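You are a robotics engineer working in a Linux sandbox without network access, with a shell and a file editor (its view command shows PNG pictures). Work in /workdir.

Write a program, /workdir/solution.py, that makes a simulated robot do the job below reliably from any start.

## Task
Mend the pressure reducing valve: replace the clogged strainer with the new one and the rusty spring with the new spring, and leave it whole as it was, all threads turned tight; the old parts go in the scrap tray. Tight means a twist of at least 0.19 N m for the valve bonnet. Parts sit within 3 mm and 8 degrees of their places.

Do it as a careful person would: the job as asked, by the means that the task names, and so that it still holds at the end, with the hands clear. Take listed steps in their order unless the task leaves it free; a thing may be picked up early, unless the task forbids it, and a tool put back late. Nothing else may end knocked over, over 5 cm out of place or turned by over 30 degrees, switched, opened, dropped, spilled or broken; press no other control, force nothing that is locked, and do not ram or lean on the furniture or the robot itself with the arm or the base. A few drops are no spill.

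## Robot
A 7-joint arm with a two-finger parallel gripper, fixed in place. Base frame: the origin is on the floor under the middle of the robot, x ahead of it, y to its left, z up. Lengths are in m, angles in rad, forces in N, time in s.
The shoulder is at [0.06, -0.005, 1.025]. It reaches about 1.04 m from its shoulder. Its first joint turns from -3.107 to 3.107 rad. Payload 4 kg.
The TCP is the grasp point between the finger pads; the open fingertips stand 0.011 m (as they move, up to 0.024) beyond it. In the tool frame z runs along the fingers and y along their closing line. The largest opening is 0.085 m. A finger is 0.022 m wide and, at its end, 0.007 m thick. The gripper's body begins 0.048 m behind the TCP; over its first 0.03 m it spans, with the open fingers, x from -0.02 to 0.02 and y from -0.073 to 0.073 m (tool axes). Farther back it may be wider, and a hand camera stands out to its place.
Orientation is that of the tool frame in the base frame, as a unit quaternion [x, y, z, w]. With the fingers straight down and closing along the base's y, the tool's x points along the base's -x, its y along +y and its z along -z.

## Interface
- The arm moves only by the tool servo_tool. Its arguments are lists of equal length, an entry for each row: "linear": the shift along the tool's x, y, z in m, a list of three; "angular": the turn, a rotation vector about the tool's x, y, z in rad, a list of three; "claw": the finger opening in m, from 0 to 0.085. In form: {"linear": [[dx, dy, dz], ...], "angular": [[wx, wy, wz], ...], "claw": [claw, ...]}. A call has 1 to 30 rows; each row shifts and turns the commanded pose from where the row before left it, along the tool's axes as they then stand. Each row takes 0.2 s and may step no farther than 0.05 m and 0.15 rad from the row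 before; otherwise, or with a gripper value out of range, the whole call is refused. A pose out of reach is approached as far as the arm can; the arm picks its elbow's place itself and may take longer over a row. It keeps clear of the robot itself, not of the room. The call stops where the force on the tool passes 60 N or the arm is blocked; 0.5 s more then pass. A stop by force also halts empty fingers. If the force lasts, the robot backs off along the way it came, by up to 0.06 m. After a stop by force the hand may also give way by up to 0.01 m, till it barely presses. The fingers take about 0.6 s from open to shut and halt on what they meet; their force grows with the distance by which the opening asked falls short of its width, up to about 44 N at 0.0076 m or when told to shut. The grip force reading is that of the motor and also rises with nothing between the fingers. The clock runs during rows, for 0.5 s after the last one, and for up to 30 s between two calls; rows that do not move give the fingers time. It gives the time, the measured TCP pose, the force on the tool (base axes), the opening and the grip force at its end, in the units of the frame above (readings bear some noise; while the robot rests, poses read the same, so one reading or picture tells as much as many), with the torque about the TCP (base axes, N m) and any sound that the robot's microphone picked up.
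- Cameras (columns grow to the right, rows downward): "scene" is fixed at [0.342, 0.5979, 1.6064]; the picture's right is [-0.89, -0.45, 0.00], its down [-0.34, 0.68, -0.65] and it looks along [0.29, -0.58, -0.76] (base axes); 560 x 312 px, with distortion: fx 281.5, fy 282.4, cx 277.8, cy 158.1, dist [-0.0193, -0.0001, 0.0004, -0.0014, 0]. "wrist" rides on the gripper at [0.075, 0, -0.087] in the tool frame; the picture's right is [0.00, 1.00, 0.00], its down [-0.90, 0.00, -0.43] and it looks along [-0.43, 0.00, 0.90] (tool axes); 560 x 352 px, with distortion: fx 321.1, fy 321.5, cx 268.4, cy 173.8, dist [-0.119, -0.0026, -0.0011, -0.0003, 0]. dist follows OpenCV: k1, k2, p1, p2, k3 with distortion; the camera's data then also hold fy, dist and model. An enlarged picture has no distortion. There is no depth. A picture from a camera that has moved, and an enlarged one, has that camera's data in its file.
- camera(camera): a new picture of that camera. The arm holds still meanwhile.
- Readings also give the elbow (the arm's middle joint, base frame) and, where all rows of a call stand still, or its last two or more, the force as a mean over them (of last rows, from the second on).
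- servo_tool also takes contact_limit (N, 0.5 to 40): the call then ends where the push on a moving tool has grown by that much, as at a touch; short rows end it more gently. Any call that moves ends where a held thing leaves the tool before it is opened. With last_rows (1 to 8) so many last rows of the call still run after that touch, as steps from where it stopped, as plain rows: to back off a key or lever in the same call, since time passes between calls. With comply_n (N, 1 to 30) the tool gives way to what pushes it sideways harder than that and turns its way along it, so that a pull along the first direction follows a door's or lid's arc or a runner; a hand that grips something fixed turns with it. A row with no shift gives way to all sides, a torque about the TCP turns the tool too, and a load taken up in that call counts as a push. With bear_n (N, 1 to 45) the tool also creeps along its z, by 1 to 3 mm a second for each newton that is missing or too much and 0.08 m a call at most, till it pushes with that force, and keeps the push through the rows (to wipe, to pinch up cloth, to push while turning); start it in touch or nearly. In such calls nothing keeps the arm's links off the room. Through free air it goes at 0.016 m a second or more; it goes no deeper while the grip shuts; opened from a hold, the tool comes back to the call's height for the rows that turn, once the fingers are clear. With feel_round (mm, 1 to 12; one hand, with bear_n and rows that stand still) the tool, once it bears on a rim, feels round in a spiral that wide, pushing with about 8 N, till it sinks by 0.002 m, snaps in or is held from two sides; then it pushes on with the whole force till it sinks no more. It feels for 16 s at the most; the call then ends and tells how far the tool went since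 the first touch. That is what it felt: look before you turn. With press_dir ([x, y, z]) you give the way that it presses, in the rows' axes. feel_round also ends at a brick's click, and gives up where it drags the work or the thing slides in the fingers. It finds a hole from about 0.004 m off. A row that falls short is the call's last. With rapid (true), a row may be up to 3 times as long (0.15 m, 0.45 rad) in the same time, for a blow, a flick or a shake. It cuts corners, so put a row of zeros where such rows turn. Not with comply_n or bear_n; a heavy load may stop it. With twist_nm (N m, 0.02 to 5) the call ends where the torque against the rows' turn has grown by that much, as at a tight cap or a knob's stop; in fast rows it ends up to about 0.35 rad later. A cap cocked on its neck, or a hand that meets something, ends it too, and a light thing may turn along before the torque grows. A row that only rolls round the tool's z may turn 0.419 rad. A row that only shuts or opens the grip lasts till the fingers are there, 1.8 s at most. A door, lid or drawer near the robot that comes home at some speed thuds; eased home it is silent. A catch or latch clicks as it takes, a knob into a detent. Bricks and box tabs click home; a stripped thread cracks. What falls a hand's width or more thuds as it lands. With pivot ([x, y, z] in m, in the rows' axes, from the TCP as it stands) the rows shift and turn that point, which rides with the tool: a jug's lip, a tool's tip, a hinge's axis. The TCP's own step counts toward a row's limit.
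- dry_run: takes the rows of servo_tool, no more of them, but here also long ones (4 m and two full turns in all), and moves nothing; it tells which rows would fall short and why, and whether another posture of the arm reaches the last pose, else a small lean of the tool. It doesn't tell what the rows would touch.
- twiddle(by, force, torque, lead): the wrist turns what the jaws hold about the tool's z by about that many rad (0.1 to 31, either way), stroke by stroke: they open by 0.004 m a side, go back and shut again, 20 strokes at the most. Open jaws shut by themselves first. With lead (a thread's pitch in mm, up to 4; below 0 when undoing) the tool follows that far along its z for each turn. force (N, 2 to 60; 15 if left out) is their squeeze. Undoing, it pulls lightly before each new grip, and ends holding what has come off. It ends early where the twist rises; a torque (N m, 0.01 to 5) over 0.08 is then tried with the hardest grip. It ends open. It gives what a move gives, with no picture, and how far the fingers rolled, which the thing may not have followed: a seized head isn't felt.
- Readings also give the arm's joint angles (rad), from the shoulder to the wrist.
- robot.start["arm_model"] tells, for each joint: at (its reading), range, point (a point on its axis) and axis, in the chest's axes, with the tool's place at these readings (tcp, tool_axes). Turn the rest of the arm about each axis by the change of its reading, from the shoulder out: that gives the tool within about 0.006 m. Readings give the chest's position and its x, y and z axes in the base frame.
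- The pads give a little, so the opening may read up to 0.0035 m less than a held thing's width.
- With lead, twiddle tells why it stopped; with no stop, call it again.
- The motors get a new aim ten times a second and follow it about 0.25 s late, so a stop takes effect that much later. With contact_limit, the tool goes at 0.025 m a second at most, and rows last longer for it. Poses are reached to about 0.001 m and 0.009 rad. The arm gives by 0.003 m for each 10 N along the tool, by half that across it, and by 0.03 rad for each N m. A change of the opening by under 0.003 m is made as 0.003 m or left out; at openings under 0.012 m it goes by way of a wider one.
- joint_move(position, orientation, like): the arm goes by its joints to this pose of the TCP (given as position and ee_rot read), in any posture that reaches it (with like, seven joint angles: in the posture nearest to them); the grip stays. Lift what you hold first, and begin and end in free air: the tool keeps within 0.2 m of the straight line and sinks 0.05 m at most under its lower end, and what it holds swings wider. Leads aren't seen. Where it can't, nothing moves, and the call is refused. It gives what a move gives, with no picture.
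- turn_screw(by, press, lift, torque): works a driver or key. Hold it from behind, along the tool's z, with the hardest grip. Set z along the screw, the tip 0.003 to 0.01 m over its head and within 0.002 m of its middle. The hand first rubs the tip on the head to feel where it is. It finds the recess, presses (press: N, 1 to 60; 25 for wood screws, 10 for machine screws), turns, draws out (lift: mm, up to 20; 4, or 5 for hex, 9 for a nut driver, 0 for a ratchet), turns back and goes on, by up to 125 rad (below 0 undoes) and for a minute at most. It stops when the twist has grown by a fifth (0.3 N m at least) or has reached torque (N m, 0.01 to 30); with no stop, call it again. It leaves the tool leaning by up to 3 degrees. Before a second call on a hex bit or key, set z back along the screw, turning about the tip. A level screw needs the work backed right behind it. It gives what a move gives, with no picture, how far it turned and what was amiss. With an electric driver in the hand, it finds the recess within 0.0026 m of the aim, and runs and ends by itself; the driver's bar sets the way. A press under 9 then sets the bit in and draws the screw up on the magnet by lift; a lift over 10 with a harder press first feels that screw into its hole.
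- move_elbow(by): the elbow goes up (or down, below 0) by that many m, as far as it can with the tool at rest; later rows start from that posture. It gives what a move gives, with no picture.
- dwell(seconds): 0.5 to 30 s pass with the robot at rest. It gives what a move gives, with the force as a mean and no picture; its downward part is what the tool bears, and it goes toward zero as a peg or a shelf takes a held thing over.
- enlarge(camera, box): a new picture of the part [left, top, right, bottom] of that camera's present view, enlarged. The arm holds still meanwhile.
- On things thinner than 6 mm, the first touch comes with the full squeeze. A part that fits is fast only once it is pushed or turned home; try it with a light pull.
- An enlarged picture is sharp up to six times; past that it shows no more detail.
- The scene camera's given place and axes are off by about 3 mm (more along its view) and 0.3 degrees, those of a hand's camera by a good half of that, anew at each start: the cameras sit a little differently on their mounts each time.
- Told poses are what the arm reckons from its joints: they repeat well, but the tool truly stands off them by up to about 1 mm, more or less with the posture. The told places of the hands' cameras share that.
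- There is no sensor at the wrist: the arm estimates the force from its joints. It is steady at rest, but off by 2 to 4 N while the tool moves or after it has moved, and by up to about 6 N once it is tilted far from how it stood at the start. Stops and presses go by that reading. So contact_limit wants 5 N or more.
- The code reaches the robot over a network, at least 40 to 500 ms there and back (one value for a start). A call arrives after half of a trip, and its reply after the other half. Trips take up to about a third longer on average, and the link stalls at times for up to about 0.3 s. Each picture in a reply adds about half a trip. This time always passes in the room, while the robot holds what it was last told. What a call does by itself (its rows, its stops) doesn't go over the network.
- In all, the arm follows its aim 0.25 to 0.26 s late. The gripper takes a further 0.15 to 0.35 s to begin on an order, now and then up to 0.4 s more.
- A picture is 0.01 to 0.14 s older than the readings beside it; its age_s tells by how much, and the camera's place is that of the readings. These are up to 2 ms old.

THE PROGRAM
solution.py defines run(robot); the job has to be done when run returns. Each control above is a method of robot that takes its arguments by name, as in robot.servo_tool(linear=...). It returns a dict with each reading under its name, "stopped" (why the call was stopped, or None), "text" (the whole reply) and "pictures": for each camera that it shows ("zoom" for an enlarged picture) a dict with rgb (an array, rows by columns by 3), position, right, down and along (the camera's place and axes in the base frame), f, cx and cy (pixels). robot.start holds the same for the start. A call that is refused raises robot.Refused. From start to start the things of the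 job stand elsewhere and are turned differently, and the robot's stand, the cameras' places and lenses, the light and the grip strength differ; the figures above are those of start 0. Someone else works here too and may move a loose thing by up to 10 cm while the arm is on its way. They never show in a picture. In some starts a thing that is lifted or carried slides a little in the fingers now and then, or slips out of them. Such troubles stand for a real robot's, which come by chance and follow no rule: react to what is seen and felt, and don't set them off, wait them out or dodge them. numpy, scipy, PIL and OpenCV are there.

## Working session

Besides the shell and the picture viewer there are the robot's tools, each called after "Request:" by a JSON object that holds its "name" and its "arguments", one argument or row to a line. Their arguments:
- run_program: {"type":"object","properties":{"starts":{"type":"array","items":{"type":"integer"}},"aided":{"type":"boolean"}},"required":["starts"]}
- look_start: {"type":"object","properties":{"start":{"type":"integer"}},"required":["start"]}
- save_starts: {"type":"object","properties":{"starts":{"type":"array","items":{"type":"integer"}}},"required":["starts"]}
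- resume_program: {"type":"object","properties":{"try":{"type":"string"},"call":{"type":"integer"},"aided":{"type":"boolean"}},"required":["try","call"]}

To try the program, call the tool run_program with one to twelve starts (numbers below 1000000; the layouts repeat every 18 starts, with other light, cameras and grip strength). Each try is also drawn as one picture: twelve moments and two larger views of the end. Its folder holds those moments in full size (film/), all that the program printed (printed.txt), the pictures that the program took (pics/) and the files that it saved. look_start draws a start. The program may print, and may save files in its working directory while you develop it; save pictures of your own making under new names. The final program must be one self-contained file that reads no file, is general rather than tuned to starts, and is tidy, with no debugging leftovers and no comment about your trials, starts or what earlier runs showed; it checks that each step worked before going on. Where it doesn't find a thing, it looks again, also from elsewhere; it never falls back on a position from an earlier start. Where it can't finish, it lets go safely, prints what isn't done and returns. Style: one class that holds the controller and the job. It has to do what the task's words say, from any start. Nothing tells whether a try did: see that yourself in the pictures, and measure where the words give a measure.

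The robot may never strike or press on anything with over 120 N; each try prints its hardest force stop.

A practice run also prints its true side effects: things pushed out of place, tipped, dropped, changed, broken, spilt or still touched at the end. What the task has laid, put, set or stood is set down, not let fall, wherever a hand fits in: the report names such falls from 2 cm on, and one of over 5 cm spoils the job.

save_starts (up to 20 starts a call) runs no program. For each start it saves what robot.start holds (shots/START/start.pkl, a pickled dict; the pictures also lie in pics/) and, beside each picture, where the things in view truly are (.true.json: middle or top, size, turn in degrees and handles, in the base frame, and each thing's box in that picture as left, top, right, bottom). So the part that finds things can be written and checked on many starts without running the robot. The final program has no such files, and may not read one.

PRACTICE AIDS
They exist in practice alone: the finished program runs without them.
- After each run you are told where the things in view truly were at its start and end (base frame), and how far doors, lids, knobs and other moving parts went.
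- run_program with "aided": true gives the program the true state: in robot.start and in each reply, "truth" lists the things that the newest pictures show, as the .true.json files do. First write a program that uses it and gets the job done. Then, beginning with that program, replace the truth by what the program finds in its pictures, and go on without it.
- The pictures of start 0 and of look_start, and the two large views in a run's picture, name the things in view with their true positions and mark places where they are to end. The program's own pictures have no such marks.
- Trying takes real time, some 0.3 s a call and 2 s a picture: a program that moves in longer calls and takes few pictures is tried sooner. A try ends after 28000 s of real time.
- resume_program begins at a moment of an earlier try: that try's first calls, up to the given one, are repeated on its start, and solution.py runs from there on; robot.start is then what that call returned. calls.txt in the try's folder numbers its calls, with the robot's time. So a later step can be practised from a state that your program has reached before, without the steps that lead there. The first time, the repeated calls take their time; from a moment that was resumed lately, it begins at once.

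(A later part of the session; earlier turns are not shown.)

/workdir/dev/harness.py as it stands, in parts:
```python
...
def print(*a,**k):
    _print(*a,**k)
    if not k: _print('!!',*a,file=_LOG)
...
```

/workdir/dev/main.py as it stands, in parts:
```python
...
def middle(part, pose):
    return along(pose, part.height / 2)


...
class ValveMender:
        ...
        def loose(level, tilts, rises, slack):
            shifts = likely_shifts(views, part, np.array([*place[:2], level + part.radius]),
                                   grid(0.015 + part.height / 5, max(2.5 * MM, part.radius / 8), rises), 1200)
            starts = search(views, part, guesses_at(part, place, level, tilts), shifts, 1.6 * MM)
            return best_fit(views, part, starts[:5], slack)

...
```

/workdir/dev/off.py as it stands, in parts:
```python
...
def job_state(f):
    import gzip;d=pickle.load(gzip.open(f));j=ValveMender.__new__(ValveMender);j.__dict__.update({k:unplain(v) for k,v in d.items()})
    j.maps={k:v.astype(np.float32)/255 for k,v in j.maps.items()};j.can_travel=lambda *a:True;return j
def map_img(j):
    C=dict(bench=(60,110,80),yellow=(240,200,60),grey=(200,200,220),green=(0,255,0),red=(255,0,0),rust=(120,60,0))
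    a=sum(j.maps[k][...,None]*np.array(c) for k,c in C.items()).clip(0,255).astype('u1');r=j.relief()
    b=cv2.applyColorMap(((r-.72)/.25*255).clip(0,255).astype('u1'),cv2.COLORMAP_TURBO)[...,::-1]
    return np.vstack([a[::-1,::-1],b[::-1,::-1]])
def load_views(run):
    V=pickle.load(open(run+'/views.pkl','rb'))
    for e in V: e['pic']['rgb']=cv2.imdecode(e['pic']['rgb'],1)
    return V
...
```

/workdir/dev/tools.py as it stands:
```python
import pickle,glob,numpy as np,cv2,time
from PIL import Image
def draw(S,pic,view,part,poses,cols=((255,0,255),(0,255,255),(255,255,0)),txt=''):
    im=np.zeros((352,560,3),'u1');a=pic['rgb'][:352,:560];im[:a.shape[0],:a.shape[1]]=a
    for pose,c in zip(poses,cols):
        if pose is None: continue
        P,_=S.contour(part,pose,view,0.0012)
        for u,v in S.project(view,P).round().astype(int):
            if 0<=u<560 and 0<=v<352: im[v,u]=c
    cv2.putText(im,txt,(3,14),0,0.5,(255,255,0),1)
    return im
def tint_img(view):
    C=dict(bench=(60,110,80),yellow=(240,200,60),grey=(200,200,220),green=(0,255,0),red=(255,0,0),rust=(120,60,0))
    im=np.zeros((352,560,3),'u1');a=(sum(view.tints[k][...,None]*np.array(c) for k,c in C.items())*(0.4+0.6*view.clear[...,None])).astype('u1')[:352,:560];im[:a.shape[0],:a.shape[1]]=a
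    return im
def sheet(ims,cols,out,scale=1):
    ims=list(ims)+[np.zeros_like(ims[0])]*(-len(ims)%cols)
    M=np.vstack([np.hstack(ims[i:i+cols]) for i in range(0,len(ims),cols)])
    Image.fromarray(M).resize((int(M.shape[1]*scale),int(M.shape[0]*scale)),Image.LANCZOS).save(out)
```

```bash
cd /workdir; echo ==9; awk '/^#82/{f=1} f' runs/031_start9/log.txt | cut -c1-200 | sed -n 1,32p; echo ==7; awk '/INJECTED/{f=1} f' runs/031_start7/log.txt | cut -c1-200 | sed -n 1,36p
```

```text
==9
#82 t170 recover
    #84 joint_move stop: ing left the tool; the commanded p F [-1.9, -3.9, -2.0] M [0.49, -0.39, -0.11] z 1.0507 None 
  #93 survey: spares board [3.0, 1.5] -0 scrap tray [1.5, 2.3] 0 reducing valve stand [2.5, 2.3] 0
#93 t189 find spring plate
  #93 candidates: spring plate 1 [[652.0, -216.0]] true [0.954, -0.121, 0.755]
  #97 inspect: spring plate near [616.7, -209.3] 0.05 at [615.0, -209.3, 877.5] tilt 0 err [-339.0, -88.3, 122.5] truetilt 47 cpu 8
  #101 inspect: spring plate near [652.0, -216.0] -1.16 at [630.4, -220.0, 767.3] tilt 125 err [-323.6, -99.0, 12.3] truetilt 47 cpu 9
  #105 inspect: spring plate near [627.6, -213.4] -0.01 at [615.7, -216.6, 882.9] tilt 33 err [-338.3, -95.6, 127.9] truetilt 47 cpu 8
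  #115 survey: spares board [5.2, 0.8] -1 scrap tray [3.8, 1.3] 0 reducing valve stand [2.8, 2.3] 0
  #115 candidates: spring plate 1 [[652.0, -207.0]] true [0.954, -0.121, 0.755]
  #124 survey: spares board [3.8, 1.5] -0 scrap tray [1.5, 3.8] 0 reducing valve stand [1.2, 2.3] 0
  #124 candidates: spring plate 2 [[652.0, -219.0], [1087.0, -334.0]] true [0.954, -0.121, 0.755]
  #124 inspect: spring plate near [1087.0, -334.0] 0.00 None
!! 267 s: the spring plate is nowhere to be seen
#124 t267 recover
  #133 survey: spares board [3.8, 1.5] 0 scrap tray [3.0, 2.3] 0 reducing valve stand [2.8, 2.3] 0
#133 t287 find spring plate
  #133 candidates: spring plate 2 [[646.0, -219.0], [1060.0, -352.0]] true [0.954, -0.121, 0.755]
  #137 inspect: spring plate near [616.7, -209.3] 0.05 at [614.4, -209.0, 877.5] tilt 0 err [-339.6, -88.0, 122.5] truetilt 47 cpu 9
  #141 inspect: spring plate near [646.0, -219.0] -1.01 at [627.8, -222.9, 773.7] tilt 67 err [-326.2, -101.9, 18.7] truetilt 47 cpu 10
  #145 inspect: spring plate near [627.6, -213.4] 0.01 at [612.4, -208.5, 865.5] tilt 166 err [-341.6, -87.5, 110.5] truetilt 47 cpu 10
  #145 inspect: spring plate near [1060.0, -352.0] 0.00 None
  #155 survey: spares board [5.2, 0.8] -1 scrap tray [3.8, 1.3] 0 reducing valve stand [2.8, 2.3] 0
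  #155 candidates: spring plate 2 [[661.0, -225.0], [1060.0, -352.0]] true [0.954, -0.121, 0.755]
  #164 survey: spares board [3.8, 1.5] -0 scrap tray [1.5, 3.8] 0 reducing valve stand [1.2, 2.3] 0
  #164 candidates: spring plate 1 [[655.0, -207.0]] true [0.954, -0.121, 0.755]
!! 370 s: the spring plate is nowhere to be seen
#164 t370 recover
  #173 survey: spares board [3.8, 1.5] -0 scrap tray [3.8, 2.3] 0 reducing valve stand [2.8, 2.3] 0
#173 t390 find spring plate
  #173 candidates: spring plate 1 [[652.0, -204.0]] true [0.954, -0.121, 0.755]
  #177 inspect: spring plate near [616.7, -209.3] 0.05 at [614.7, -209.2, 877.5] tilt 0 err [-339.3, -88.2, 122.5] truetilt 47 cpu 9
==7
!! INJECTED drop of spring plate at [-116.9, 1.4, 30.6]
!! 349 s: the spring plate slipped out of the fingers
#214 t349 recover
  #225 survey: spares board [2.2, 0.3] -0 scrap tray [1.5, 0.0] 1 reducing valve stand [-0.5, 2.2] 0
#225 t371 find spring plate
  #225 candidates: spring plate 2 [[542.0, -300.0], [718.0, -276.0]] true [0.542, -0.301, 0.747]
  #229 inspect: spring plate near [542.0, -300.0] 0.84 at [541.6, -300.8, 751.5] tilt 180 err [-0.4, 0.2, 4.5] truetilt 180
#229 t382 install spring plate
  #230 plan_grasp: turn -68 lean -25 depth 3.0 open 47
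  #233 watch: spring plate 0.81 at [541.2, -306.0, 751.5] tilt 180 err [-0.8, -5.0, 4.5] truetilt 180
  #234 plan_grasp: turn 135 lean -25 depth 3.0 open 47
  #238 watch: spring plate 0.80 at [540.6, -296.2, 751.5] tilt 180 err [-1.4, 4.8, 4.5] truetilt 180
  #239 plan_grasp: turn -135 lean -25 depth 3.0 open 47
  #243 watch: spring plate 0.81 at [537.0, -302.3, 751.5] tilt 180 err [-5.0, -1.3, 4.5] truetilt 180
  #244 plan_grasp: turn -68 lean -25 depth 3.0 open 47
  #247 watch: spring plate 0.81 at [540.7, -306.1, 751.5] tilt 180 err [-1.3, -5.1, 4.5] truetilt 180
!! 415 s: the spring plate does not keep still
#247 t415 recover
  #258 survey: spares board [-2.3, 1.0] -1 scrap tray [1.5, 1.5] 0 reducing valve stand [-1.2, 2.2] 0
#258 t442 install spring plate
  #259 plan_grasp: turn 135 lean -25 depth 3.0 open 47
  #262 watch: spring plate 0.81 at [540.7, -296.2, 751.5] tilt 180 err [-1.3, 4.8, 4.5] truetilt 180
  #263 plan_grasp: turn -135 lean -25 depth 3.0 open 47
  #267 watch: spring plate 0.82 at [536.8, -302.2, 751.5] tilt 180 err [-5.2, -1.2, 4.5] truetilt 180
  #268 plan_grasp: turn 0 lean -12 depth 3.9 open 47
  #271 watch: spring plate 0.83 at [544.7, -302.8, 751.5] tilt 180 err [2.7, -1.8, 4.5] truetilt 180
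  #272 plan_grasp: turn -68 lean -25 depth 3.0 open 47
  #275 watch: spring plate 0.81 at [541.2, -306.0, 751.5] tilt 180 err [-0.8, -5.0, 4.5] truetilt 180
!! 472 s: the spring plate does not keep still
#275 t472 recover
  #286 survey: spares board [1.5, 0.3] -0 scrap tray [1.5, 1.5] 0 reducing valve stand [-1.2, 1.5] 0
#286 t497 install spring plate
  #286 plan_grasp: turn 67 lean 0 depth 4.5 open 47
  #289 watch: spring plate 0.80 at [543.6, -299.9, 751.5] tilt 180 err [1.6, 1.1, 4.5] truetilt 180
  #290 plan_grasp: turn 135 lean -25 depth 3.0 open 47
  #293 watch: spring plate 0.78 at [540.5, -296.0, 751.5] tilt 180 err [-1.5, 5.0, 4.5] truetilt 180
```

```bash
cd /workdir; echo ==16; awk '/INJECTED/{f=1} f' runs/031_start16/log.txt | cut -c1-200 | sed -n 1,60p; grep END runs/031_start16/log.txt
```

```text
==16
!! INJECTED drop of valve bonnet at [-0.8, 1.0, 112.1]
  #66 plan_spot: [616.0, -382.0] turn 0 lean -0
    #67 servo_tool stop: row 13: the held thing left the to F [0.5, -0.8, -1.1] M [0.18, 0.09, -0.03] z 0.9211 ('foot est 839.9', [0.733, 0.865]) 
!! 168 s: the valve bonnet slipped out of the fingers
#67 t168 recover
  #78 survey: spares board [0.5, 0.0] 0 scrap tray [1.3, 2.8] -0 reducing valve stand [-0.5, 1.5] 0
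#78 t192 find valve bonnet
  #78 candidates: valve bonnet 22 [[556.2, -418.1], [526.3, -403.8], [489.9, 6.2], [600.3, -184.1]] true [0.555, -0.419, 0.765] cpu 39
  #82 inspect: valve bonnet near [556.2, -418.1] 0.57 at [555.6, -418.4, 765.1] tilt 96 err [0.6, 0.6, 0.1] truetilt 95 cpu 4
#82 t232 remove spring plate
  #84 watch: spring plate 0.03 at [625.4, -220.5, 877.5] tilt 0
!! 239 s: the spring plate does not sit in the valve
#84 t239 recover
  #95 survey: spares board [-1.0, 0.8] -0 scrap tray [-0.2, 2.8] -0 reducing valve stand [-1.2, 2.3] 0
#95 t262 find spring plate
  #95 candidates: spring plate 2 [[605.0, -441.0], [646.0, -210.0]] true None
  #99 inspect: spring plate near [615.6, -209.8] 0.03 at [615.3, -208.2, 877.5] tilt 0 cpu 9
  #103 inspect: spring plate near [605.0, -441.0] 0.03 at [603.5, -434.1, 752.4] tilt 47 cpu 9
  #107 inspect: spring plate near [615.6, -209.8] 0.03 at [615.7, -208.2, 877.5] tilt 0 cpu 9
  #111 inspect: spring plate near [646.0, -210.0] 0.02 at [624.7, -208.8, 894.5] tilt 6 cpu 10
  #121 survey: spares board [2.0, 0.0] 0 scrap tray [-1.0, 0.5] -0 reducing valve stand [-1.2, 1.5] 0
  #121 candidates: spring plate 3 [[608.0, -441.0], [664.0, -204.0], [664.0, -230.0]] true None
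  #125 inspect: spring plate near [664.0, -230.0] 0.03 at [641.0, -210.0, 762.5] tilt 90 cpu 11
    #126 short: from [683, -237, 914] h-20 l0 to [683, -237, 1050] h-20 l0 got [683, -237, 1026] h-20 l0 q [-0.36, 1.11, 0.12, 0.04, -0.12, 1.98, 0.01]
  #135 survey: spares board [-0.2, 0.0] 0 scrap tray [2.0, 2.8] -0 reducing valve stand [1.0, 2.3] 0
  #135 candidates: spring plate 2 [[605.0, -441.0], [649.0, -209.0]] true None
!! 391 s: the spring plate is nowhere to be seen
#135 t391 recover
  #144 survey: spares board [2.0, 0.0] 0 scrap tray [-0.2, 2.8] -0 reducing valve stand [-0.5, 1.5] 0
#144 t414 find spring plate
  #144 candidates: spring plate 2 [[605.0, -444.0], [646.0, -212.0]] true None
  #148 inspect: spring plate near [615.6, -209.8] 0.03 at [616.1, -208.2, 877.5] tilt 0 cpu 9
  #152 inspect: spring plate near [605.0, -444.0] 0.05 at [603.2, -433.5, 752.4] tilt 47 cpu 10
  #156 inspect: spring plate near [615.6, -209.8] 0.03 at [615.6, -208.2, 877.5] tilt 0 cpu 9
  #160 inspect: spring plate near [646.0, -212.0] -0.02 at [626.9, -216.0, 854.9] tilt 14 cpu 10
  #170 survey: spares board [2.0, -0.7] 0 scrap tray [-1.0, 0.5] -1 reducing valve stand [-1.2, 1.5] 0
  #170 candidates: spring plate 2 [[608.0, -441.0], [664.0, -212.0]] true None
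  #179 survey: spares board [0.5, 0.0] 0 scrap tray [2.0, 2.8] 0 reducing valve stand [-0.5, 2.3] 0
  #179 candidates: spring plate 2 [[602.0, -447.0], [649.0, -209.0]] true None
!! 524 s: the spring plate is nowhere to be seen
#179 t524 recover
  #188 survey: spares board [-1.0, 0.0] -0 scrap tray [-0.2, 2.8] -0 reducing valve stand [-0.5, 1.5] -0
#188 t547 find spring plate
  #188 candidates: spring plate 2 [[605.0, -444.0], [649.0, -206.0]] true None
  #192 inspect: spring plate near [615.6, -209.8] 0.03 at [616.1, -208.3, 877.5] tilt 0 cpu 9
  #196 inspect: spring plate near [605.0, -444.0] 0.03 at [603.5, -433.0, 752.4] tilt 47 cpu 9
  #200 inspect: spring plate near [615.6, -209.8] 0.03 at [615.5, -208.1, 877.5] tilt 0 cpu 8
  #204 inspect: spring plate near [649.0, -206.0] -0.01 at [628.2, -214.4, 858.0] tilt 13 cpu 10
  #214 survey: spares board [2.0, 0.0] 0 scrap tray [-0.2, 0.5] -0 reducing valve stand [-1.2, 1.5] 0
  #214 candidates: spring plate 2 [[608.0, -444.0], [664.0, -206.0]] true None
  #223 survey: spares board [-1.7, 0.8] -0 scrap tray [-0.2, 2.8] -0 reducing valve stand [0.3, 2.3] -0
  #223 candidates: spring plate 2 [[605.0, -441.0], [649.0, -212.0]] true None
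!! 655 s: the spring plate is nowhere to be seen
#223 t655 recover
  #232 survey: spares board [2.0, 0.0] 0 scrap tray [0.5, 2.8] -0 reducing valve stand [-0.5, 1.5] -0
#232 t678 find spring plate
  #232 candidates: spring plate 2 [[605.0, -444.0], [646.0, -212.0]] true None
  #236 inspect: spring plate near [615.6, -209.8] 0.03 at [615.0, -208.0, 877.5] tilt 0 cpu 8
  #240 inspect: spring plate near [605.0, -444.0] 0.04 at [603.5, -433.4, 752.4] tilt 47 cpu 8
  #244 inspect: spring plate near [615.6, -209.8] 0.03 at [614.8, -208.0, 877.5] tilt 0 cpu 8
END new strainer [0.567, 0.048, 0.774] 0
END new spring [0.514, -0.001, 0.777] 0
END valve bonnet [0.555, -0.419, 0.765] 95
END spares board [0.614, 0.037, 0.748] 0
END scrap tray [0.575, 0.271, 0.755] 0
END reducing valve stand [0.615, -0.21, 0.775] 0
END reducing valve leaflet [0.911, -0.037, 0.873] 0
END valve cartridge [0.615, -0.208, 0.822] 0
END clogged strainer [0.615, -0.209, 0.809] 0
END folded red t-shirt [0.681, -0.834, 0.749] 0
```

```bash
cd /workdir; for d in runs/02[2-9]_* runs/03*; do [ -f $d/log.txt ] && grep -H -B0 "left the too" $d/log.txt | cut -c1-200; done; echo; grep -A8 -B8 "left the too" runs/028_start1/log.txt | cut -c1-200 | head -40
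```

```text
runs/022_start2/log.txt:    #103 servo_tool stop: stopped in row 3: the held thing left the tool; the commanded pose is  F [0.4, -1.3, -0.1] M [0.3, 0.09, 0.18] gap 0.0 
runs/024_start2/log.txt:    #578 servo_tool stop: stopped in row 4: the held thing left the tool; the commanded pose is  F [-0.4, 0.2, 0.5] M [-0.12, -0.12, 0.15] gap 0.0 
runs/025_start13/log.txt:    #95 servo_tool stop: row 3: the held thing left the too F [-0.2, -1.0, -0.5] M [0.28, 0.02, -0.16] z 0.9128 ('foot est 869.6', [0.835, 0.875]) 
runs/027_start15/log.txt:    #328 servo_tool stop: row 1: the held thing left the too F [3.1, 0.7, 1.0] M [-0.04, 0.57, 0.19] z 0.8219 ('foot est 802.1', [0.738, 0.789]) 
runs/028_start1/log.txt:    #63 servo_tool stop: row 6: the held thing left the too F [0.2, 1.4, 0.4] M [-0.25, 0.05, 0.0] z 0.9647 ('foot est 887.3', [0.806, 0.915]) 
runs/029_start12/log.txt:    #240 servo_tool stop: row 2: the held thing left the too F [0.3, -0.3, 0.2] M [-0.22, 0.09, 0.04] z 0.8888 None 
runs/030_start1/log.txt:    #211 servo_tool stop: row 5: the held thing left the too F [1.0, 0.8, -0.5] M [-0.09, -0.04, 0.01] z 0.8427 ('foot est 789.9', [0.729, 0.791]) 
--
runs/030_start1/log.txt:    #453 servo_tool stop: row 8: the held thing left the too F [1.2, 1.8, -0.2] M [-0.22, 0.11, 0.07] z 0.8089 ('foot est 729.5', [0.72, 0.812]) 
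--
runs/030_start1/log.txt:    #628 servo_tool stop: row 1: the held thing left the too F [0.5, 2.4, -1.6] M [-0.43, 0.02, -0.05] z 0.8101 ('foot est 808.8', [0.72, 0.809]) 
runs/030_start12/log.txt:    #139 servo_tool stop: row 5: the held thing left the too F [1.6, -0.9, 0.8] M [-0.01, 0.23, -0.05] z 0.8145 ('foot est 779.3', [0.736, 0.777]) 
runs/030_start14/log.txt:    #66 servo_tool stop: row 3: the held thing left the too F [0.2, -0.5, 0.1] M [0.14, 0.09, 0.03] z 1.0164 None 
runs/031_start2/log.txt:    #67 servo_tool stop: row 9: the held thing left the too F [1.8, 0.6, -0.2] M [-0.01, 0.37, 0.07] z 0.9807 ('foot est 900.4', [0.817, 0.952]) 
--
runs/031_start2/log.txt:    #109 servo_tool stop: row 5: the held thing left the too F [0.3, 0.1, -0.2] M [0.17, 0.0, 0.13] z 0.9535 ('foot est 896.1', [0.726, 0.807]) 
runs/031_start9/log.txt:    #84 joint_move stop: ing left the tool; the commanded p F [-1.9, -3.9, -2.0] M [0.49, -0.39, -0.11] z 1.0507 None 

  #18 candidates: new strainer 18 [[402.0, 40.0], [446.0, 126.0], [487.0, 126.0], [473.0, -119.0]] true [0.406, 0.041, 0.774] cpu 5
  #22 inspect: new strainer near [402.0, 40.0] 0.82 at [406.4, 40.8, 774.0] tilt 0 err [0.4, -0.2, 0.0] truetilt 0
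#22 t60 find new spring
  #22 candidates: new spring 13 [[453.0, 123.0], [456.0, -189.0], [460.0, -247.0], [792.0, -131.0]] true [0.447, 0.125, 0.752]
  #26 inspect: new spring near [453.0, 123.0] 0.58 at [448.2, 123.7, 752.4] tilt 90 err [1.2, -1.3, 0.4] truetilt 90
#26 t70 remove valve bonnet
  #28 watch: valve bonnet 0.63 at [516.2, -210.3, 852.5] tilt 0 err [1.2, -0.3, -0.5] truetilt 0
  #62 see_in_hand: 0.49 [-0.2, 26.7] 0 | 0.58 [1.2, 22.9] 0 | 0.60 [0.7, 23.8] -1 true ([0.1, 26.3], 1) gap 43.5
    #63 servo_tool stop: row 6: the held thing left the too F [0.2, 1.4, 0.4] M [-0.25, 0.05, 0.0] z 0.9647 ('foot est 887.3', [0.806, 0.915]) 
!! 151 s: the valve bonnet slipped out of the fingers
Traceback (most recent call last):
  File "solution.py", line 1559, in run
    try: r.job=ValveMender(r);r.job.run()
                              ~~~~~~~~~^^
  File "solution.py", line 1465, in run
    action(part)
    ~~~~~~^^^^^^
```

```bash
cd /workdir; echo ==2; awk '/INJECTED/{f=1} f' runs/031_start2/log.txt | grep -v "check_hold\|survey"| cut -c1-200 | sed -n 1,175p
```

```text
==2
!! INJECTED drop of valve bonnet at [-0.3, 0.5, 114.7]
  #66 plan_spot: [700.0, -242.0] turn 0 lean 0
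    #67 servo_tool stop: row 9: the held thing left the too F [1.8, 0.6, -0.2] M [-0.01, 0.37, 0.07] z 0.9807 ('foot est 900.4', [0.817, 0.952]) 
!! 159 s: the valve bonnet slipped out of the fingers
#67 t159 recover
#78 t181 find valve bonnet
  #78 candidates: valve bonnet 21 [[546.2, -119.9], [651.7, -187.9], [417.7, 50.2], [611.7, -196.3]] true [0.604, -0.18, 0.885] cpu 39
  #82 inspect: valve bonnet near [546.2, -119.9] 0.27 at [555.7, -111.9, 773.1] tilt 96 err [-48.3, 68.1, -111.9] truetilt 44 cpu 34
  #86 inspect: valve bonnet near [615.3, -190.5] 0.54 at [603.5, -179.5, 883.6] tilt 44 err [-0.5, 0.5, -1.4] truetilt 44 cpu 41
  #90 inspect: valve bonnet near [651.7, -187.9] 0.22 at [616.2, -210.7, 765.1] tilt 96 err [12.2, -30.7, -119.9] truetilt 44 cpu 44
  #94 inspect: valve bonnet near [417.7, 50.2] 0.16 at [379.2, 50.4, 765.1] tilt 96 err [-224.8, 230.4, -119.9] truetilt 44 cpu 29
  #98 inspect: valve bonnet near [565.2, -160.0] 0.24 at [591.3, -177.9, 848.9] tilt 57 err [-12.7, 2.1, -36.1] truetilt 44 cpu 32
#98 t366 move_aside valve bonnet
  #99 plan_grasp: turn -10 lean -12 depth 10.2 open 61
  #102 watch: valve bonnet 0.65 at [602.2, -178.9, 883.6] tilt 44 err [-1.8, 1.1, -1.4] truetilt 44
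  #104 watch: valve bonnet 0.65 at [602.0, -178.5, 883.6] tilt 44 err [-2.0, 1.5, -1.4] truetilt 44
  #107 see_in_hand: 0.60 [-4.8, 19.9] 32 | 0.61 [-4.5, 19.4] 32 | 0.65 [-1.8, 16.9] 31 true ([-3.2, 18.0], 44) gap 44.2
  #108 plan_spot: [696.0, -294.0] turn 0 lean 32
    #109 servo_tool stop: row 5: the held thing left the too F [0.3, 0.1, -0.2] M [0.17, 0.0, 0.13] z 0.9535 ('foot est 896.1', [0.726, 0.807]) 
!! 412 s: the valve bonnet slipped out of the fingers
#109 t412 recover
#120 t435 find valve bonnet
  #120 candidates: valve bonnet 21 [[546.2, -114.3], [718.0, -121.8], [735.7, -101.7], [417.7, 50.2]] true [0.721, -0.122, 0.766] cpu 40
  #124 inspect: valve bonnet near [546.2, -114.3] 0.22 at [556.9, -84.4, 773.1] tilt 96 err [-164.1, 37.6, 7.1] truetilt 96 cpu 36
  #128 inspect: valve bonnet near [636.7, -220.3] 0.19 at [614.9, -212.7, 765.1] tilt 96 err [-106.1, -90.7, -0.9] truetilt 96 cpu 37
  #132 inspect: valve bonnet near [718.0, -121.8] 0.57 at [720.5, -122.1, 765.1] tilt 96 err [-0.5, -0.1, -0.9] truetilt 96 cpu 4
#132 t538 remove spring plate
  #134 watch: spring plate 0.79 at [574.2, -165.1, 877.5] tilt 0 err [-0.8, -0.1, -2.5] truetilt 9
!! 545 s: the spring plate does not sit in the valve
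#134 t545 recover
#145 t567 find spring plate
  #145 candidates: spring plate 2 [[724.0, -179.0], [602.0, -163.0]] true [0.575, -0.165, 0.88]
  #149 inspect: spring plate near [565.2, -160.0] 0.83 at [575.0, -165.1, 882.4] tilt 8 err [-0.0, -0.1, 2.4] truetilt 9 cpu 8
#149 t578 move_aside spring plate
  #150 plan_grasp: turn -16 lean -8 depth 6.0 open 47
  #153 watch: spring plate 0.84 at [576.0, -165.7, 882.4] tilt 8 err [1.0, -0.7, 2.4] truetilt 9
  #155 watch: spring plate 0.81 at [576.0, -165.6, 882.4] tilt 8 err [1.0, -0.6, 2.4] truetilt 9
  #158 see_in_hand: 0.72 [0.5, 19.6] -0 | 0.72 [0.5, 19.4] -0 | 0.70 [-0.5, 20.9] 23 true ([-1.0, 22.4], 9) gap 29.1
  #159 plan_spot: [700.0, -242.0] turn 0 lean -0
!! INJECTED drop of spring plate at [37.8, -22.4, 146.3]
!! 602 s: the spring plate slipped out of the fingers
#162 t602 recover
#173 t625 find spring plate
  #173 candidates: spring plate 3 [[668.0, -214.0], [723.0, -175.0], [602.0, -160.0]] true [0.662, -0.217, 0.751]
  #177 inspect: spring plate near [668.0, -214.0] 0.84 at [661.6, -217.0, 751.5] tilt 0 err [-0.4, 0.0, 0.5] truetilt 0
#177 t636 remove rusty spring
  #179 watch: rusty spring 0.59 at [571.1, -163.7, 855.0] tilt 0 err [0.1, -0.7, -3.0] truetilt 9
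!! 639 s: the rusty spring does not sit in the valve
#179 t639 recover
#190 t662 find rusty spring
  #190 candidates: rusty spring 12 [[567.0, 130.0], [500.0, 239.0], [427.0, -694.0], [559.0, 221.0]] true [0.571, -0.163, 0.858]
  #194 inspect: rusty spring near [565.2, -160.0] 0.78 at [570.9, -163.1, 857.3] tilt 8 err [-0.1, -0.1, -0.7] truetilt 9 cpu 8
#194 t672 move_aside rusty spring
  #195 plan_grasp: turn -11 lean -8 depth 6.0 open 44
  #198 watch: rusty spring 0.76 at [570.7, -162.8, 857.3] tilt 8 err [-0.3, 0.2, -0.7] truetilt 9
  #200 watch: rusty spring 0.82 at [570.6, -162.8, 857.3] tilt 8 err [-0.4, 0.2, -0.7] truetilt 9
  #203 see_in_hand: 0.77 [0.6, 23.2] 0 | 0.76 [0.6, 22.0] 0 | 0.77 [1.2, 21.3] 1 true ([0.7, 23.6], 9) gap 25.9
  #204 plan_spot: [540.0, 274.0] turn 0 lean 0
  #207 see_in_hand: 0.73 [0.6, 22.0] 0 | 0.74 [0.6, 22.2] 0 | 0.74 [0.7, 22.1] -0 true ([0.8, 22.8], 1) gap 25.9
  #207 plan_spot: [540.0, 274.0] turn 0 lean 0
    #210 servo_tool stop: row 6: the force on the tool chang F [1.5, 0.3, 0.4] M [-0.01, 0.27, 0.03] z 0.7875 ('foot est 744.1', [0.744, 0.784]) 
  let_go at [540.4, 274.1, 764.1] tilt 0 err [-0.6, 0.1, 0.1] truetilt 0 F [1.5, 0.3, 0.4]
  #214 watch: rusty spring 0.82 at [540.2, 273.9, 764.0] tilt 0 err [-0.8, -0.1, 0.0] truetilt 0
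#214 t704 remove valve cartridge
  #216 watch: valve cartridge 0.86 at [566.0, -160.4, 822.0] tilt 0 err [0.0, 0.6, 0.0] truetilt 0
  #219 see_in_hand: 0.64 [-0.0, 26.2] 0 | 0.69 [0.1, 24.6] 0 | 0.71 [-1.1, 25.3] 5 true ([0.7, 26.2], 0) gap 41.6
  #220 plan_spot: [568.0, -334.0] turn 0 lean 0
  #223 see_in_hand: 0.75 [0.1, 24.6] 0 | 0.75 [0.1, 24.4] 0 | 0.77 [-0.8, 24.6] 3 true ([-0.0, 25.9], 1) gap 41.6
  #223 plan_spot: [568.0, -334.0] turn 0 lean 0
    #226 servo_tool stop: row 6: the force on the tool chang F [-0.1, 1.4, 0.1] M [-0.08, 0.02, 0.11] z 0.7933 ('foot est 740.1', [0.74, 0.794]) 
  let_go at [567.9, -334.1, 767.1] tilt 0 err [-0.1, -0.1, 0.1] truetilt 1 F [-0.1, 1.4, 0.1]
  #230 watch: valve cartridge 0.86 at [568.5, -333.9, 767.0] tilt 0 err [-0.5, 0.1, 0.0] truetilt 0
#230 t730 remove clogged strainer
  #232 watch: clogged strainer 0.84 at [565.9, -159.5, 809.0] tilt 0 err [-0.1, 0.5, 0.0] truetilt 0
  #235 see_in_hand: 0.68 [0.1, 26.3] 0 | 0.70 [0.1, 24.9] 0 | 0.75 [-1.8, 26.9] 2 true ([0.0, 26.2], 0) gap 38.4
  #236 plan_spot: [588.0, 290.0] turn 0 lean 0
  #239 see_in_hand: 0.76 [0.1, 24.9] 0 | 0.77 [0.1, 25.1] 0 | 0.78 [-0.6, 25.7] -3 true ([0.3, 26.3], 0) gap 38.4
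  #239 plan_spot: [588.0, 290.0] turn 0 lean 0
    #242 servo_tool stop: row 7: the force on the tool chang F [0.1, 0.8, 0.9] M [-0.01, 0.11, 0.09] z 0.7875 ('foot est 744.3', [0.744, 0.778]) 
  let_go at [588.4, 290.6, 761.3] tilt 0 err [-0.6, -0.4, 0.3] truetilt 0 F [0.1, 0.8, 0.9]
  #246 watch: clogged strainer 0.88 at [588.0, 290.5, 761.0] tilt 0 err [-1.0, -0.5, 0.0] truetilt 0
#246 t755 install new strainer
  #246 plan_grasp: turn 0 lean -0 depth 6.0 open 56
  #249 watch: new strainer 0.66 at [532.6, 126.9, 774.0] tilt 0 err [-0.4, -0.1, 0.0] truetilt 0
  #251 watch: new strainer 0.60 at [532.3, 126.8, 774.0] tilt 0 err [-0.7, -0.2, 0.0] truetilt 0
  #254 see_in_hand: 0.49 [-0.4, 27.3] 0 | 0.49 [-0.4, 26.8] 0 | 0.50 [-1.1, 27.3] 1 true ([0.3, 27.2], 0) gap 37.8
  #257 watch: valve body 0.75 [565.0, -159.5, 790.0]
  #259 see_in_hand: 0.46 [-0.4, 26.8] 0 | 0.54 [-0.4, 24.1] 0 | 0.56 [-0.4, 24.0] 1 true ([0.1, 24.6], 0) gap 37.1
    #261 servo_tool stop: row 4: the force on the tool chang F [-2.5, 0.5, 1.2] M [0.02, -0.33, 0.1] z 0.8493 ('foot est 807.8', [0.808, 0.842]) 
  #263 see_in_hand: 0.53 [-0.4, 24.1] 0 | 0.53 [-0.4, 24.0] 0 | 0.55 [-0.6, 24.2] 1 true ([0.3, 24.5], 0) gap 37.1
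    #265 servo_tool stop: row 4: the force on the tool chang F [0.5, 0.6, 0.4] M [0.07, 0.25, 0.06] z 0.8514 ('foot est 809.9', [0.81, 0.844]) 
  #267 see_in_hand: 0.53 [-0.4, 24.1] 0 | 0.53 [-0.4, 24.0] 0 | 0.55 [-0.6, 24.2] 1 true ([0.7, 23.8], 0) gap 37.1
    #269 servo_tool stop: row 7: the force on the tool chang F [1.8, 0.7, 3.4] M [-0.15, -0.03, 0.18] z 0.8336 ('foot est 792.1', [0.792, 0.826]) 
  let_go at [564.1, -159.2, 809.1] tilt 0 err [-0.9, 0.8, 0.1] truetilt 0 F [1.8, 0.7, 3.4]
  #273 watch: new strainer 0.74 at [564.6, -159.6, 809.0] tilt 0 err [-0.4, 0.4, 0.0] truetilt 0
#273 t789 install valve cartridge
  #273 plan_grasp: turn 0 lean -0 depth 6.0 open 59
  #276 watch: valve cartridge 0.85 at [568.6, -333.9, 767.0] tilt 0 err [-0.4, 0.1, 0.0] truetilt 0
  #278 watch: valve cartridge 0.87 at [568.3, -333.8, 767.0] tilt 0 err [-0.7, 0.2, 0.0] truetilt 0
  #281 see_in_hand: 0.71 [0.2, 25.2] 0 | 0.75 [0.3, 23.7] 0 | 0.76 [-1.1, 24.2] 4 true ([0.5, 25.4], 0) gap 41.6
  #284 watch: new strainer 0.91 at [565.4, -159.8, 809.0] tilt 0 err [0.4, 0.2, 0.0] truetilt 0
  #286 see_in_hand: 0.76 [0.3, 23.7] 0 | 0.76 [0.3, 23.6] 0 | 0.79 [-0.3, 22.0] 5 true ([0.8, 25.2], 0) gap 41.6
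    #288 servo_tool stop: row 10: the force on the tool chan F [0.1, 0.1, 1.8] M [0.15, -0.09, 0.02] z 0.8472 ('foot est 794.8', [0.795, 0.849]) 
  let_go at [565.5, -159.7, 821.8] tilt 0 err [-0.5, 0.3, -0.2] truetilt 0 F [0.1, 0.1, 1.8]
  #292 watch: valve cartridge 0.88 at [565.7, -159.7, 822.0] tilt 0 err [-0.3, 0.3, 0.0] truetilt 0
#292 t814 install new spring
  #292 plan_grasp: turn 0 lean -0 depth 6.0 open 44
  #295 watch: new spring 0.78 at [468.9, 40.2, 777.0] tilt 0 err [-1.1, -0.8, -0.0] truetilt 0
  #297 watch: new spring 0.67 at [468.8, 40.1, 777.0] tilt 0 err [-1.2, -0.9, -0.0] truetilt 0
  #300 see_in_hand: 0.73 [0.2, 22.6] 0 | 0.73 [0.3, 21.7] 0 | 0.75 [0.1, 20.9] 7 true ([1.6, 22.5], 0) gap 25.3
  #303 watch: valve cartridge 0.79 at [566.3, -159.8, 822.0] tilt 0 err [0.3, 0.2, 0.0] truetilt 0
  #305 see_in_hand: 0.66 [0.3, 21.7] 0 | 0.72 [0.4, 25.1] 0 | 0.73 [-3.0, 26.8] 9 true ([1.6, 24.6], 0) gap 25.0
  let_go at [565.8, -159.7, 854.2] tilt 0 err [-1.2, 0.3, -0.8] truetilt 0 F [-0.7, -0.9, 3.0]
  #311 watch: new spring 0.79 at [567.1, -160.3, 855.0] tilt 0 err [0.1, -0.3, 0.0] truetilt 0
#311 t838 install spring plate
  #311 plan_grasp: turn -45 lean -0 depth 3.0 open 47
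  #314 watch: spring plate 0.81 at [661.8, -216.8, 751.5] tilt 0 err [-0.2, 0.2, 0.5] truetilt 0
  #316 watch: spring plate 0.80 at [661.8, -216.6, 751.5] tilt 0 err [-0.2, 0.4, 0.5] truetilt 0
  #319 see_in_hand: 0.77 [0.1, 24.2] 0 | 0.78 [0.2, 23.5] 0 | 0.78 [1.4, 21.7] 2 true ([0.1, 23.7], 1) gap 30.1
  #322 watch: new spring 0.75 at [567.2, -160.3, 855.0] tilt 0 err [0.2, -0.3, 0.0] truetilt 0
  #324 see_in_hand: 0.74 [0.2, 23.5] 0 | 0.74 [0.3, 23.2] 0 | 0.70 [1.1, 22.4] 25 true ([0.4, 24.4], 1) gap 30.1
    #326 servo_tool stop: row 5: the force on the tool chang F [-1.6, 1.2, 0.0] M [-0.21, -0.18, 0.0] z 0.902 ('foot est 866.4', [0.866, 0.889]) 
  let_go at [566.3, -160.6, 877.9] tilt 0 err [-0.7, 0.4, -0.1] truetilt 1 F [-1.6, 1.2, 0.0]
  #330 watch: spring plate 0.84 at [567.1, -160.7, 877.5] tilt 0 err [0.1, 0.3, 0.5] truetilt 0
#330 t860 install valve bonnet
  #330 plan_grasp: None
!! 860 s: the valve bonnet lies where the fingers cannot get at it
#330 t860 recover
#341 t885 install valve bonnet
  #341 plan_grasp: None
!! 885 s: the valve bonnet lies where the fingers cannot get at it
#341 t885 recover
#350 t906 install valve bonnet
  #350 plan_grasp: None
!! 906 s: the valve bonnet lies where the fingers cannot get at it
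#350 t906 recover
#359 t927 install valve bonnet
  #359 plan_grasp: None
!! 927 s: the valve bonnet lies where the fingers cannot get at it
#359 t927 recover
#368 t948 install valve bonnet
  #368 plan_grasp: None
!! 948 s: the valve bonnet lies where the fingers cannot get at it
#368 t948 recover
#377 t969 install valve bonnet
  #377 plan_grasp: None
!! 969 s: the valve bonnet lies where the fingers cannot get at it
#377 t969 recover
#386 t990 install valve bonnet
  #386 plan_grasp: None
!! 990 s: the valve bonnet lies where the fingers cannot get at it
!! Not done: the valve bonnet is not in the valve; the bonnet is not tightened
cpu 434.738850431
END new strainer [0.565, -0.16, 0.809] 0
END new spring [0.567, -0.16, 0.855] 0
END valve bonnet [0.721, -0.122, 0.766] 96
END scrap tray [0.575, 0.308, 0.755] 0
END spares board [0.57, 0.091, 0.748] 0
END reducing valve stand [0.565, -0.16, 0.775] 0
END reducing valve leaflet [0.835, 0.075, 0.873] 0
END clogged strainer [0.589, 0.291, 0.761] 0
END valve cartridge [0.566, -0.16, 0.822] 0
END spring plate [0.567, -0.161, 0.877] 0
END rusty spring [0.541, 0.274, 0.764] 0
```

```bash
cd /workdir/dev; ls ../runs/031_start2 ../runs/031_start7 | head -30; cat > t11.py <<'EOF'
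from off import *
run='../runs/031_start2';V=load_views(run)
j=job_state(run+'/state_179.pkl.gz');j.vain_approaches=[]
print({k.name:v and np.round(middle(k,v)*1e3) for k,v in j.loose.items()})
a=map_img(j)
e=[e for e in V if 128<e['n']<=132]
W=load_views('../runs/031_start7');w=[e for e in W if e['n'] in (229,233)]
sheet([cv2.resize(x['pic']['rgb'],(560,352)) for x in e+w]+[a[:440,100:660][44:396],a[440:,100:660][44:396]],2,'/tmp/a.png')
EOF
python t11.py
```

```text
../runs/031_start2:
calls.txt
film
film.png
log.txt
pics
printed.txt
solution.py
state_109.pkl.gz
state_134.pkl.gz
state_162.pkl.gz
state_67.pkl.gz
views.pkl

../runs/031_start7:
calls.txt
film
film.png
log.txt
pics
printed.txt
solution.py
state_214.pkl.gz
state_247.pkl.gz
state_275.pkl.gz
state_302.pkl.gz
views.pklTraceback (most recent call last):
  File "/workdir/dev/t11.py", line 3, in <module>
    j=job_state(run+'/state_179.pkl.gz');j.vain_approaches=[]
  File "/workdir/dev/off.py", line 30, in job_state
    import gzip;d=pickle.load(gzip.open(f));j=ValveMender.__new__(ValveMender);j.__dict__.update({k:unplain(v) for k,v in d.items()})
                              ~~~~~~~~~^^^
    binary_file = GzipFile(filename, gz_mode, compresslevel)
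    fileobj = self.myfileobj = builtins.open(filename, mode or 'rb')
                               ~~~~~~~~~~~~~^^^^^^^^^^^^^^^^^^^^^^^^
FileNotFoundError: [Errno 2] No such file or directory: '../runs/031_start2/state_179.pkl.gz'
```

View /tmp/a.png

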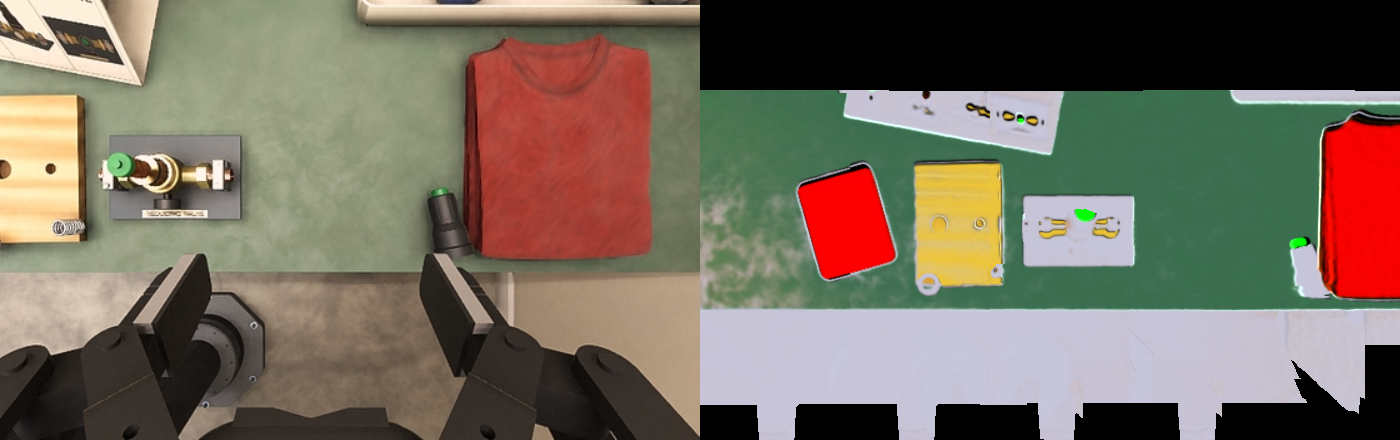

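```bash
cd /workdir/dev; sed -i 's/state_179/state_162/' t11.py; python t11.py
```

```text
{'new strainer': array([533., 127., 774.]), 'new spring': array([469.,  40., 777.]), 'valve bonnet': array([ 720., -122.,  765.]), 'spring plate': None}
```

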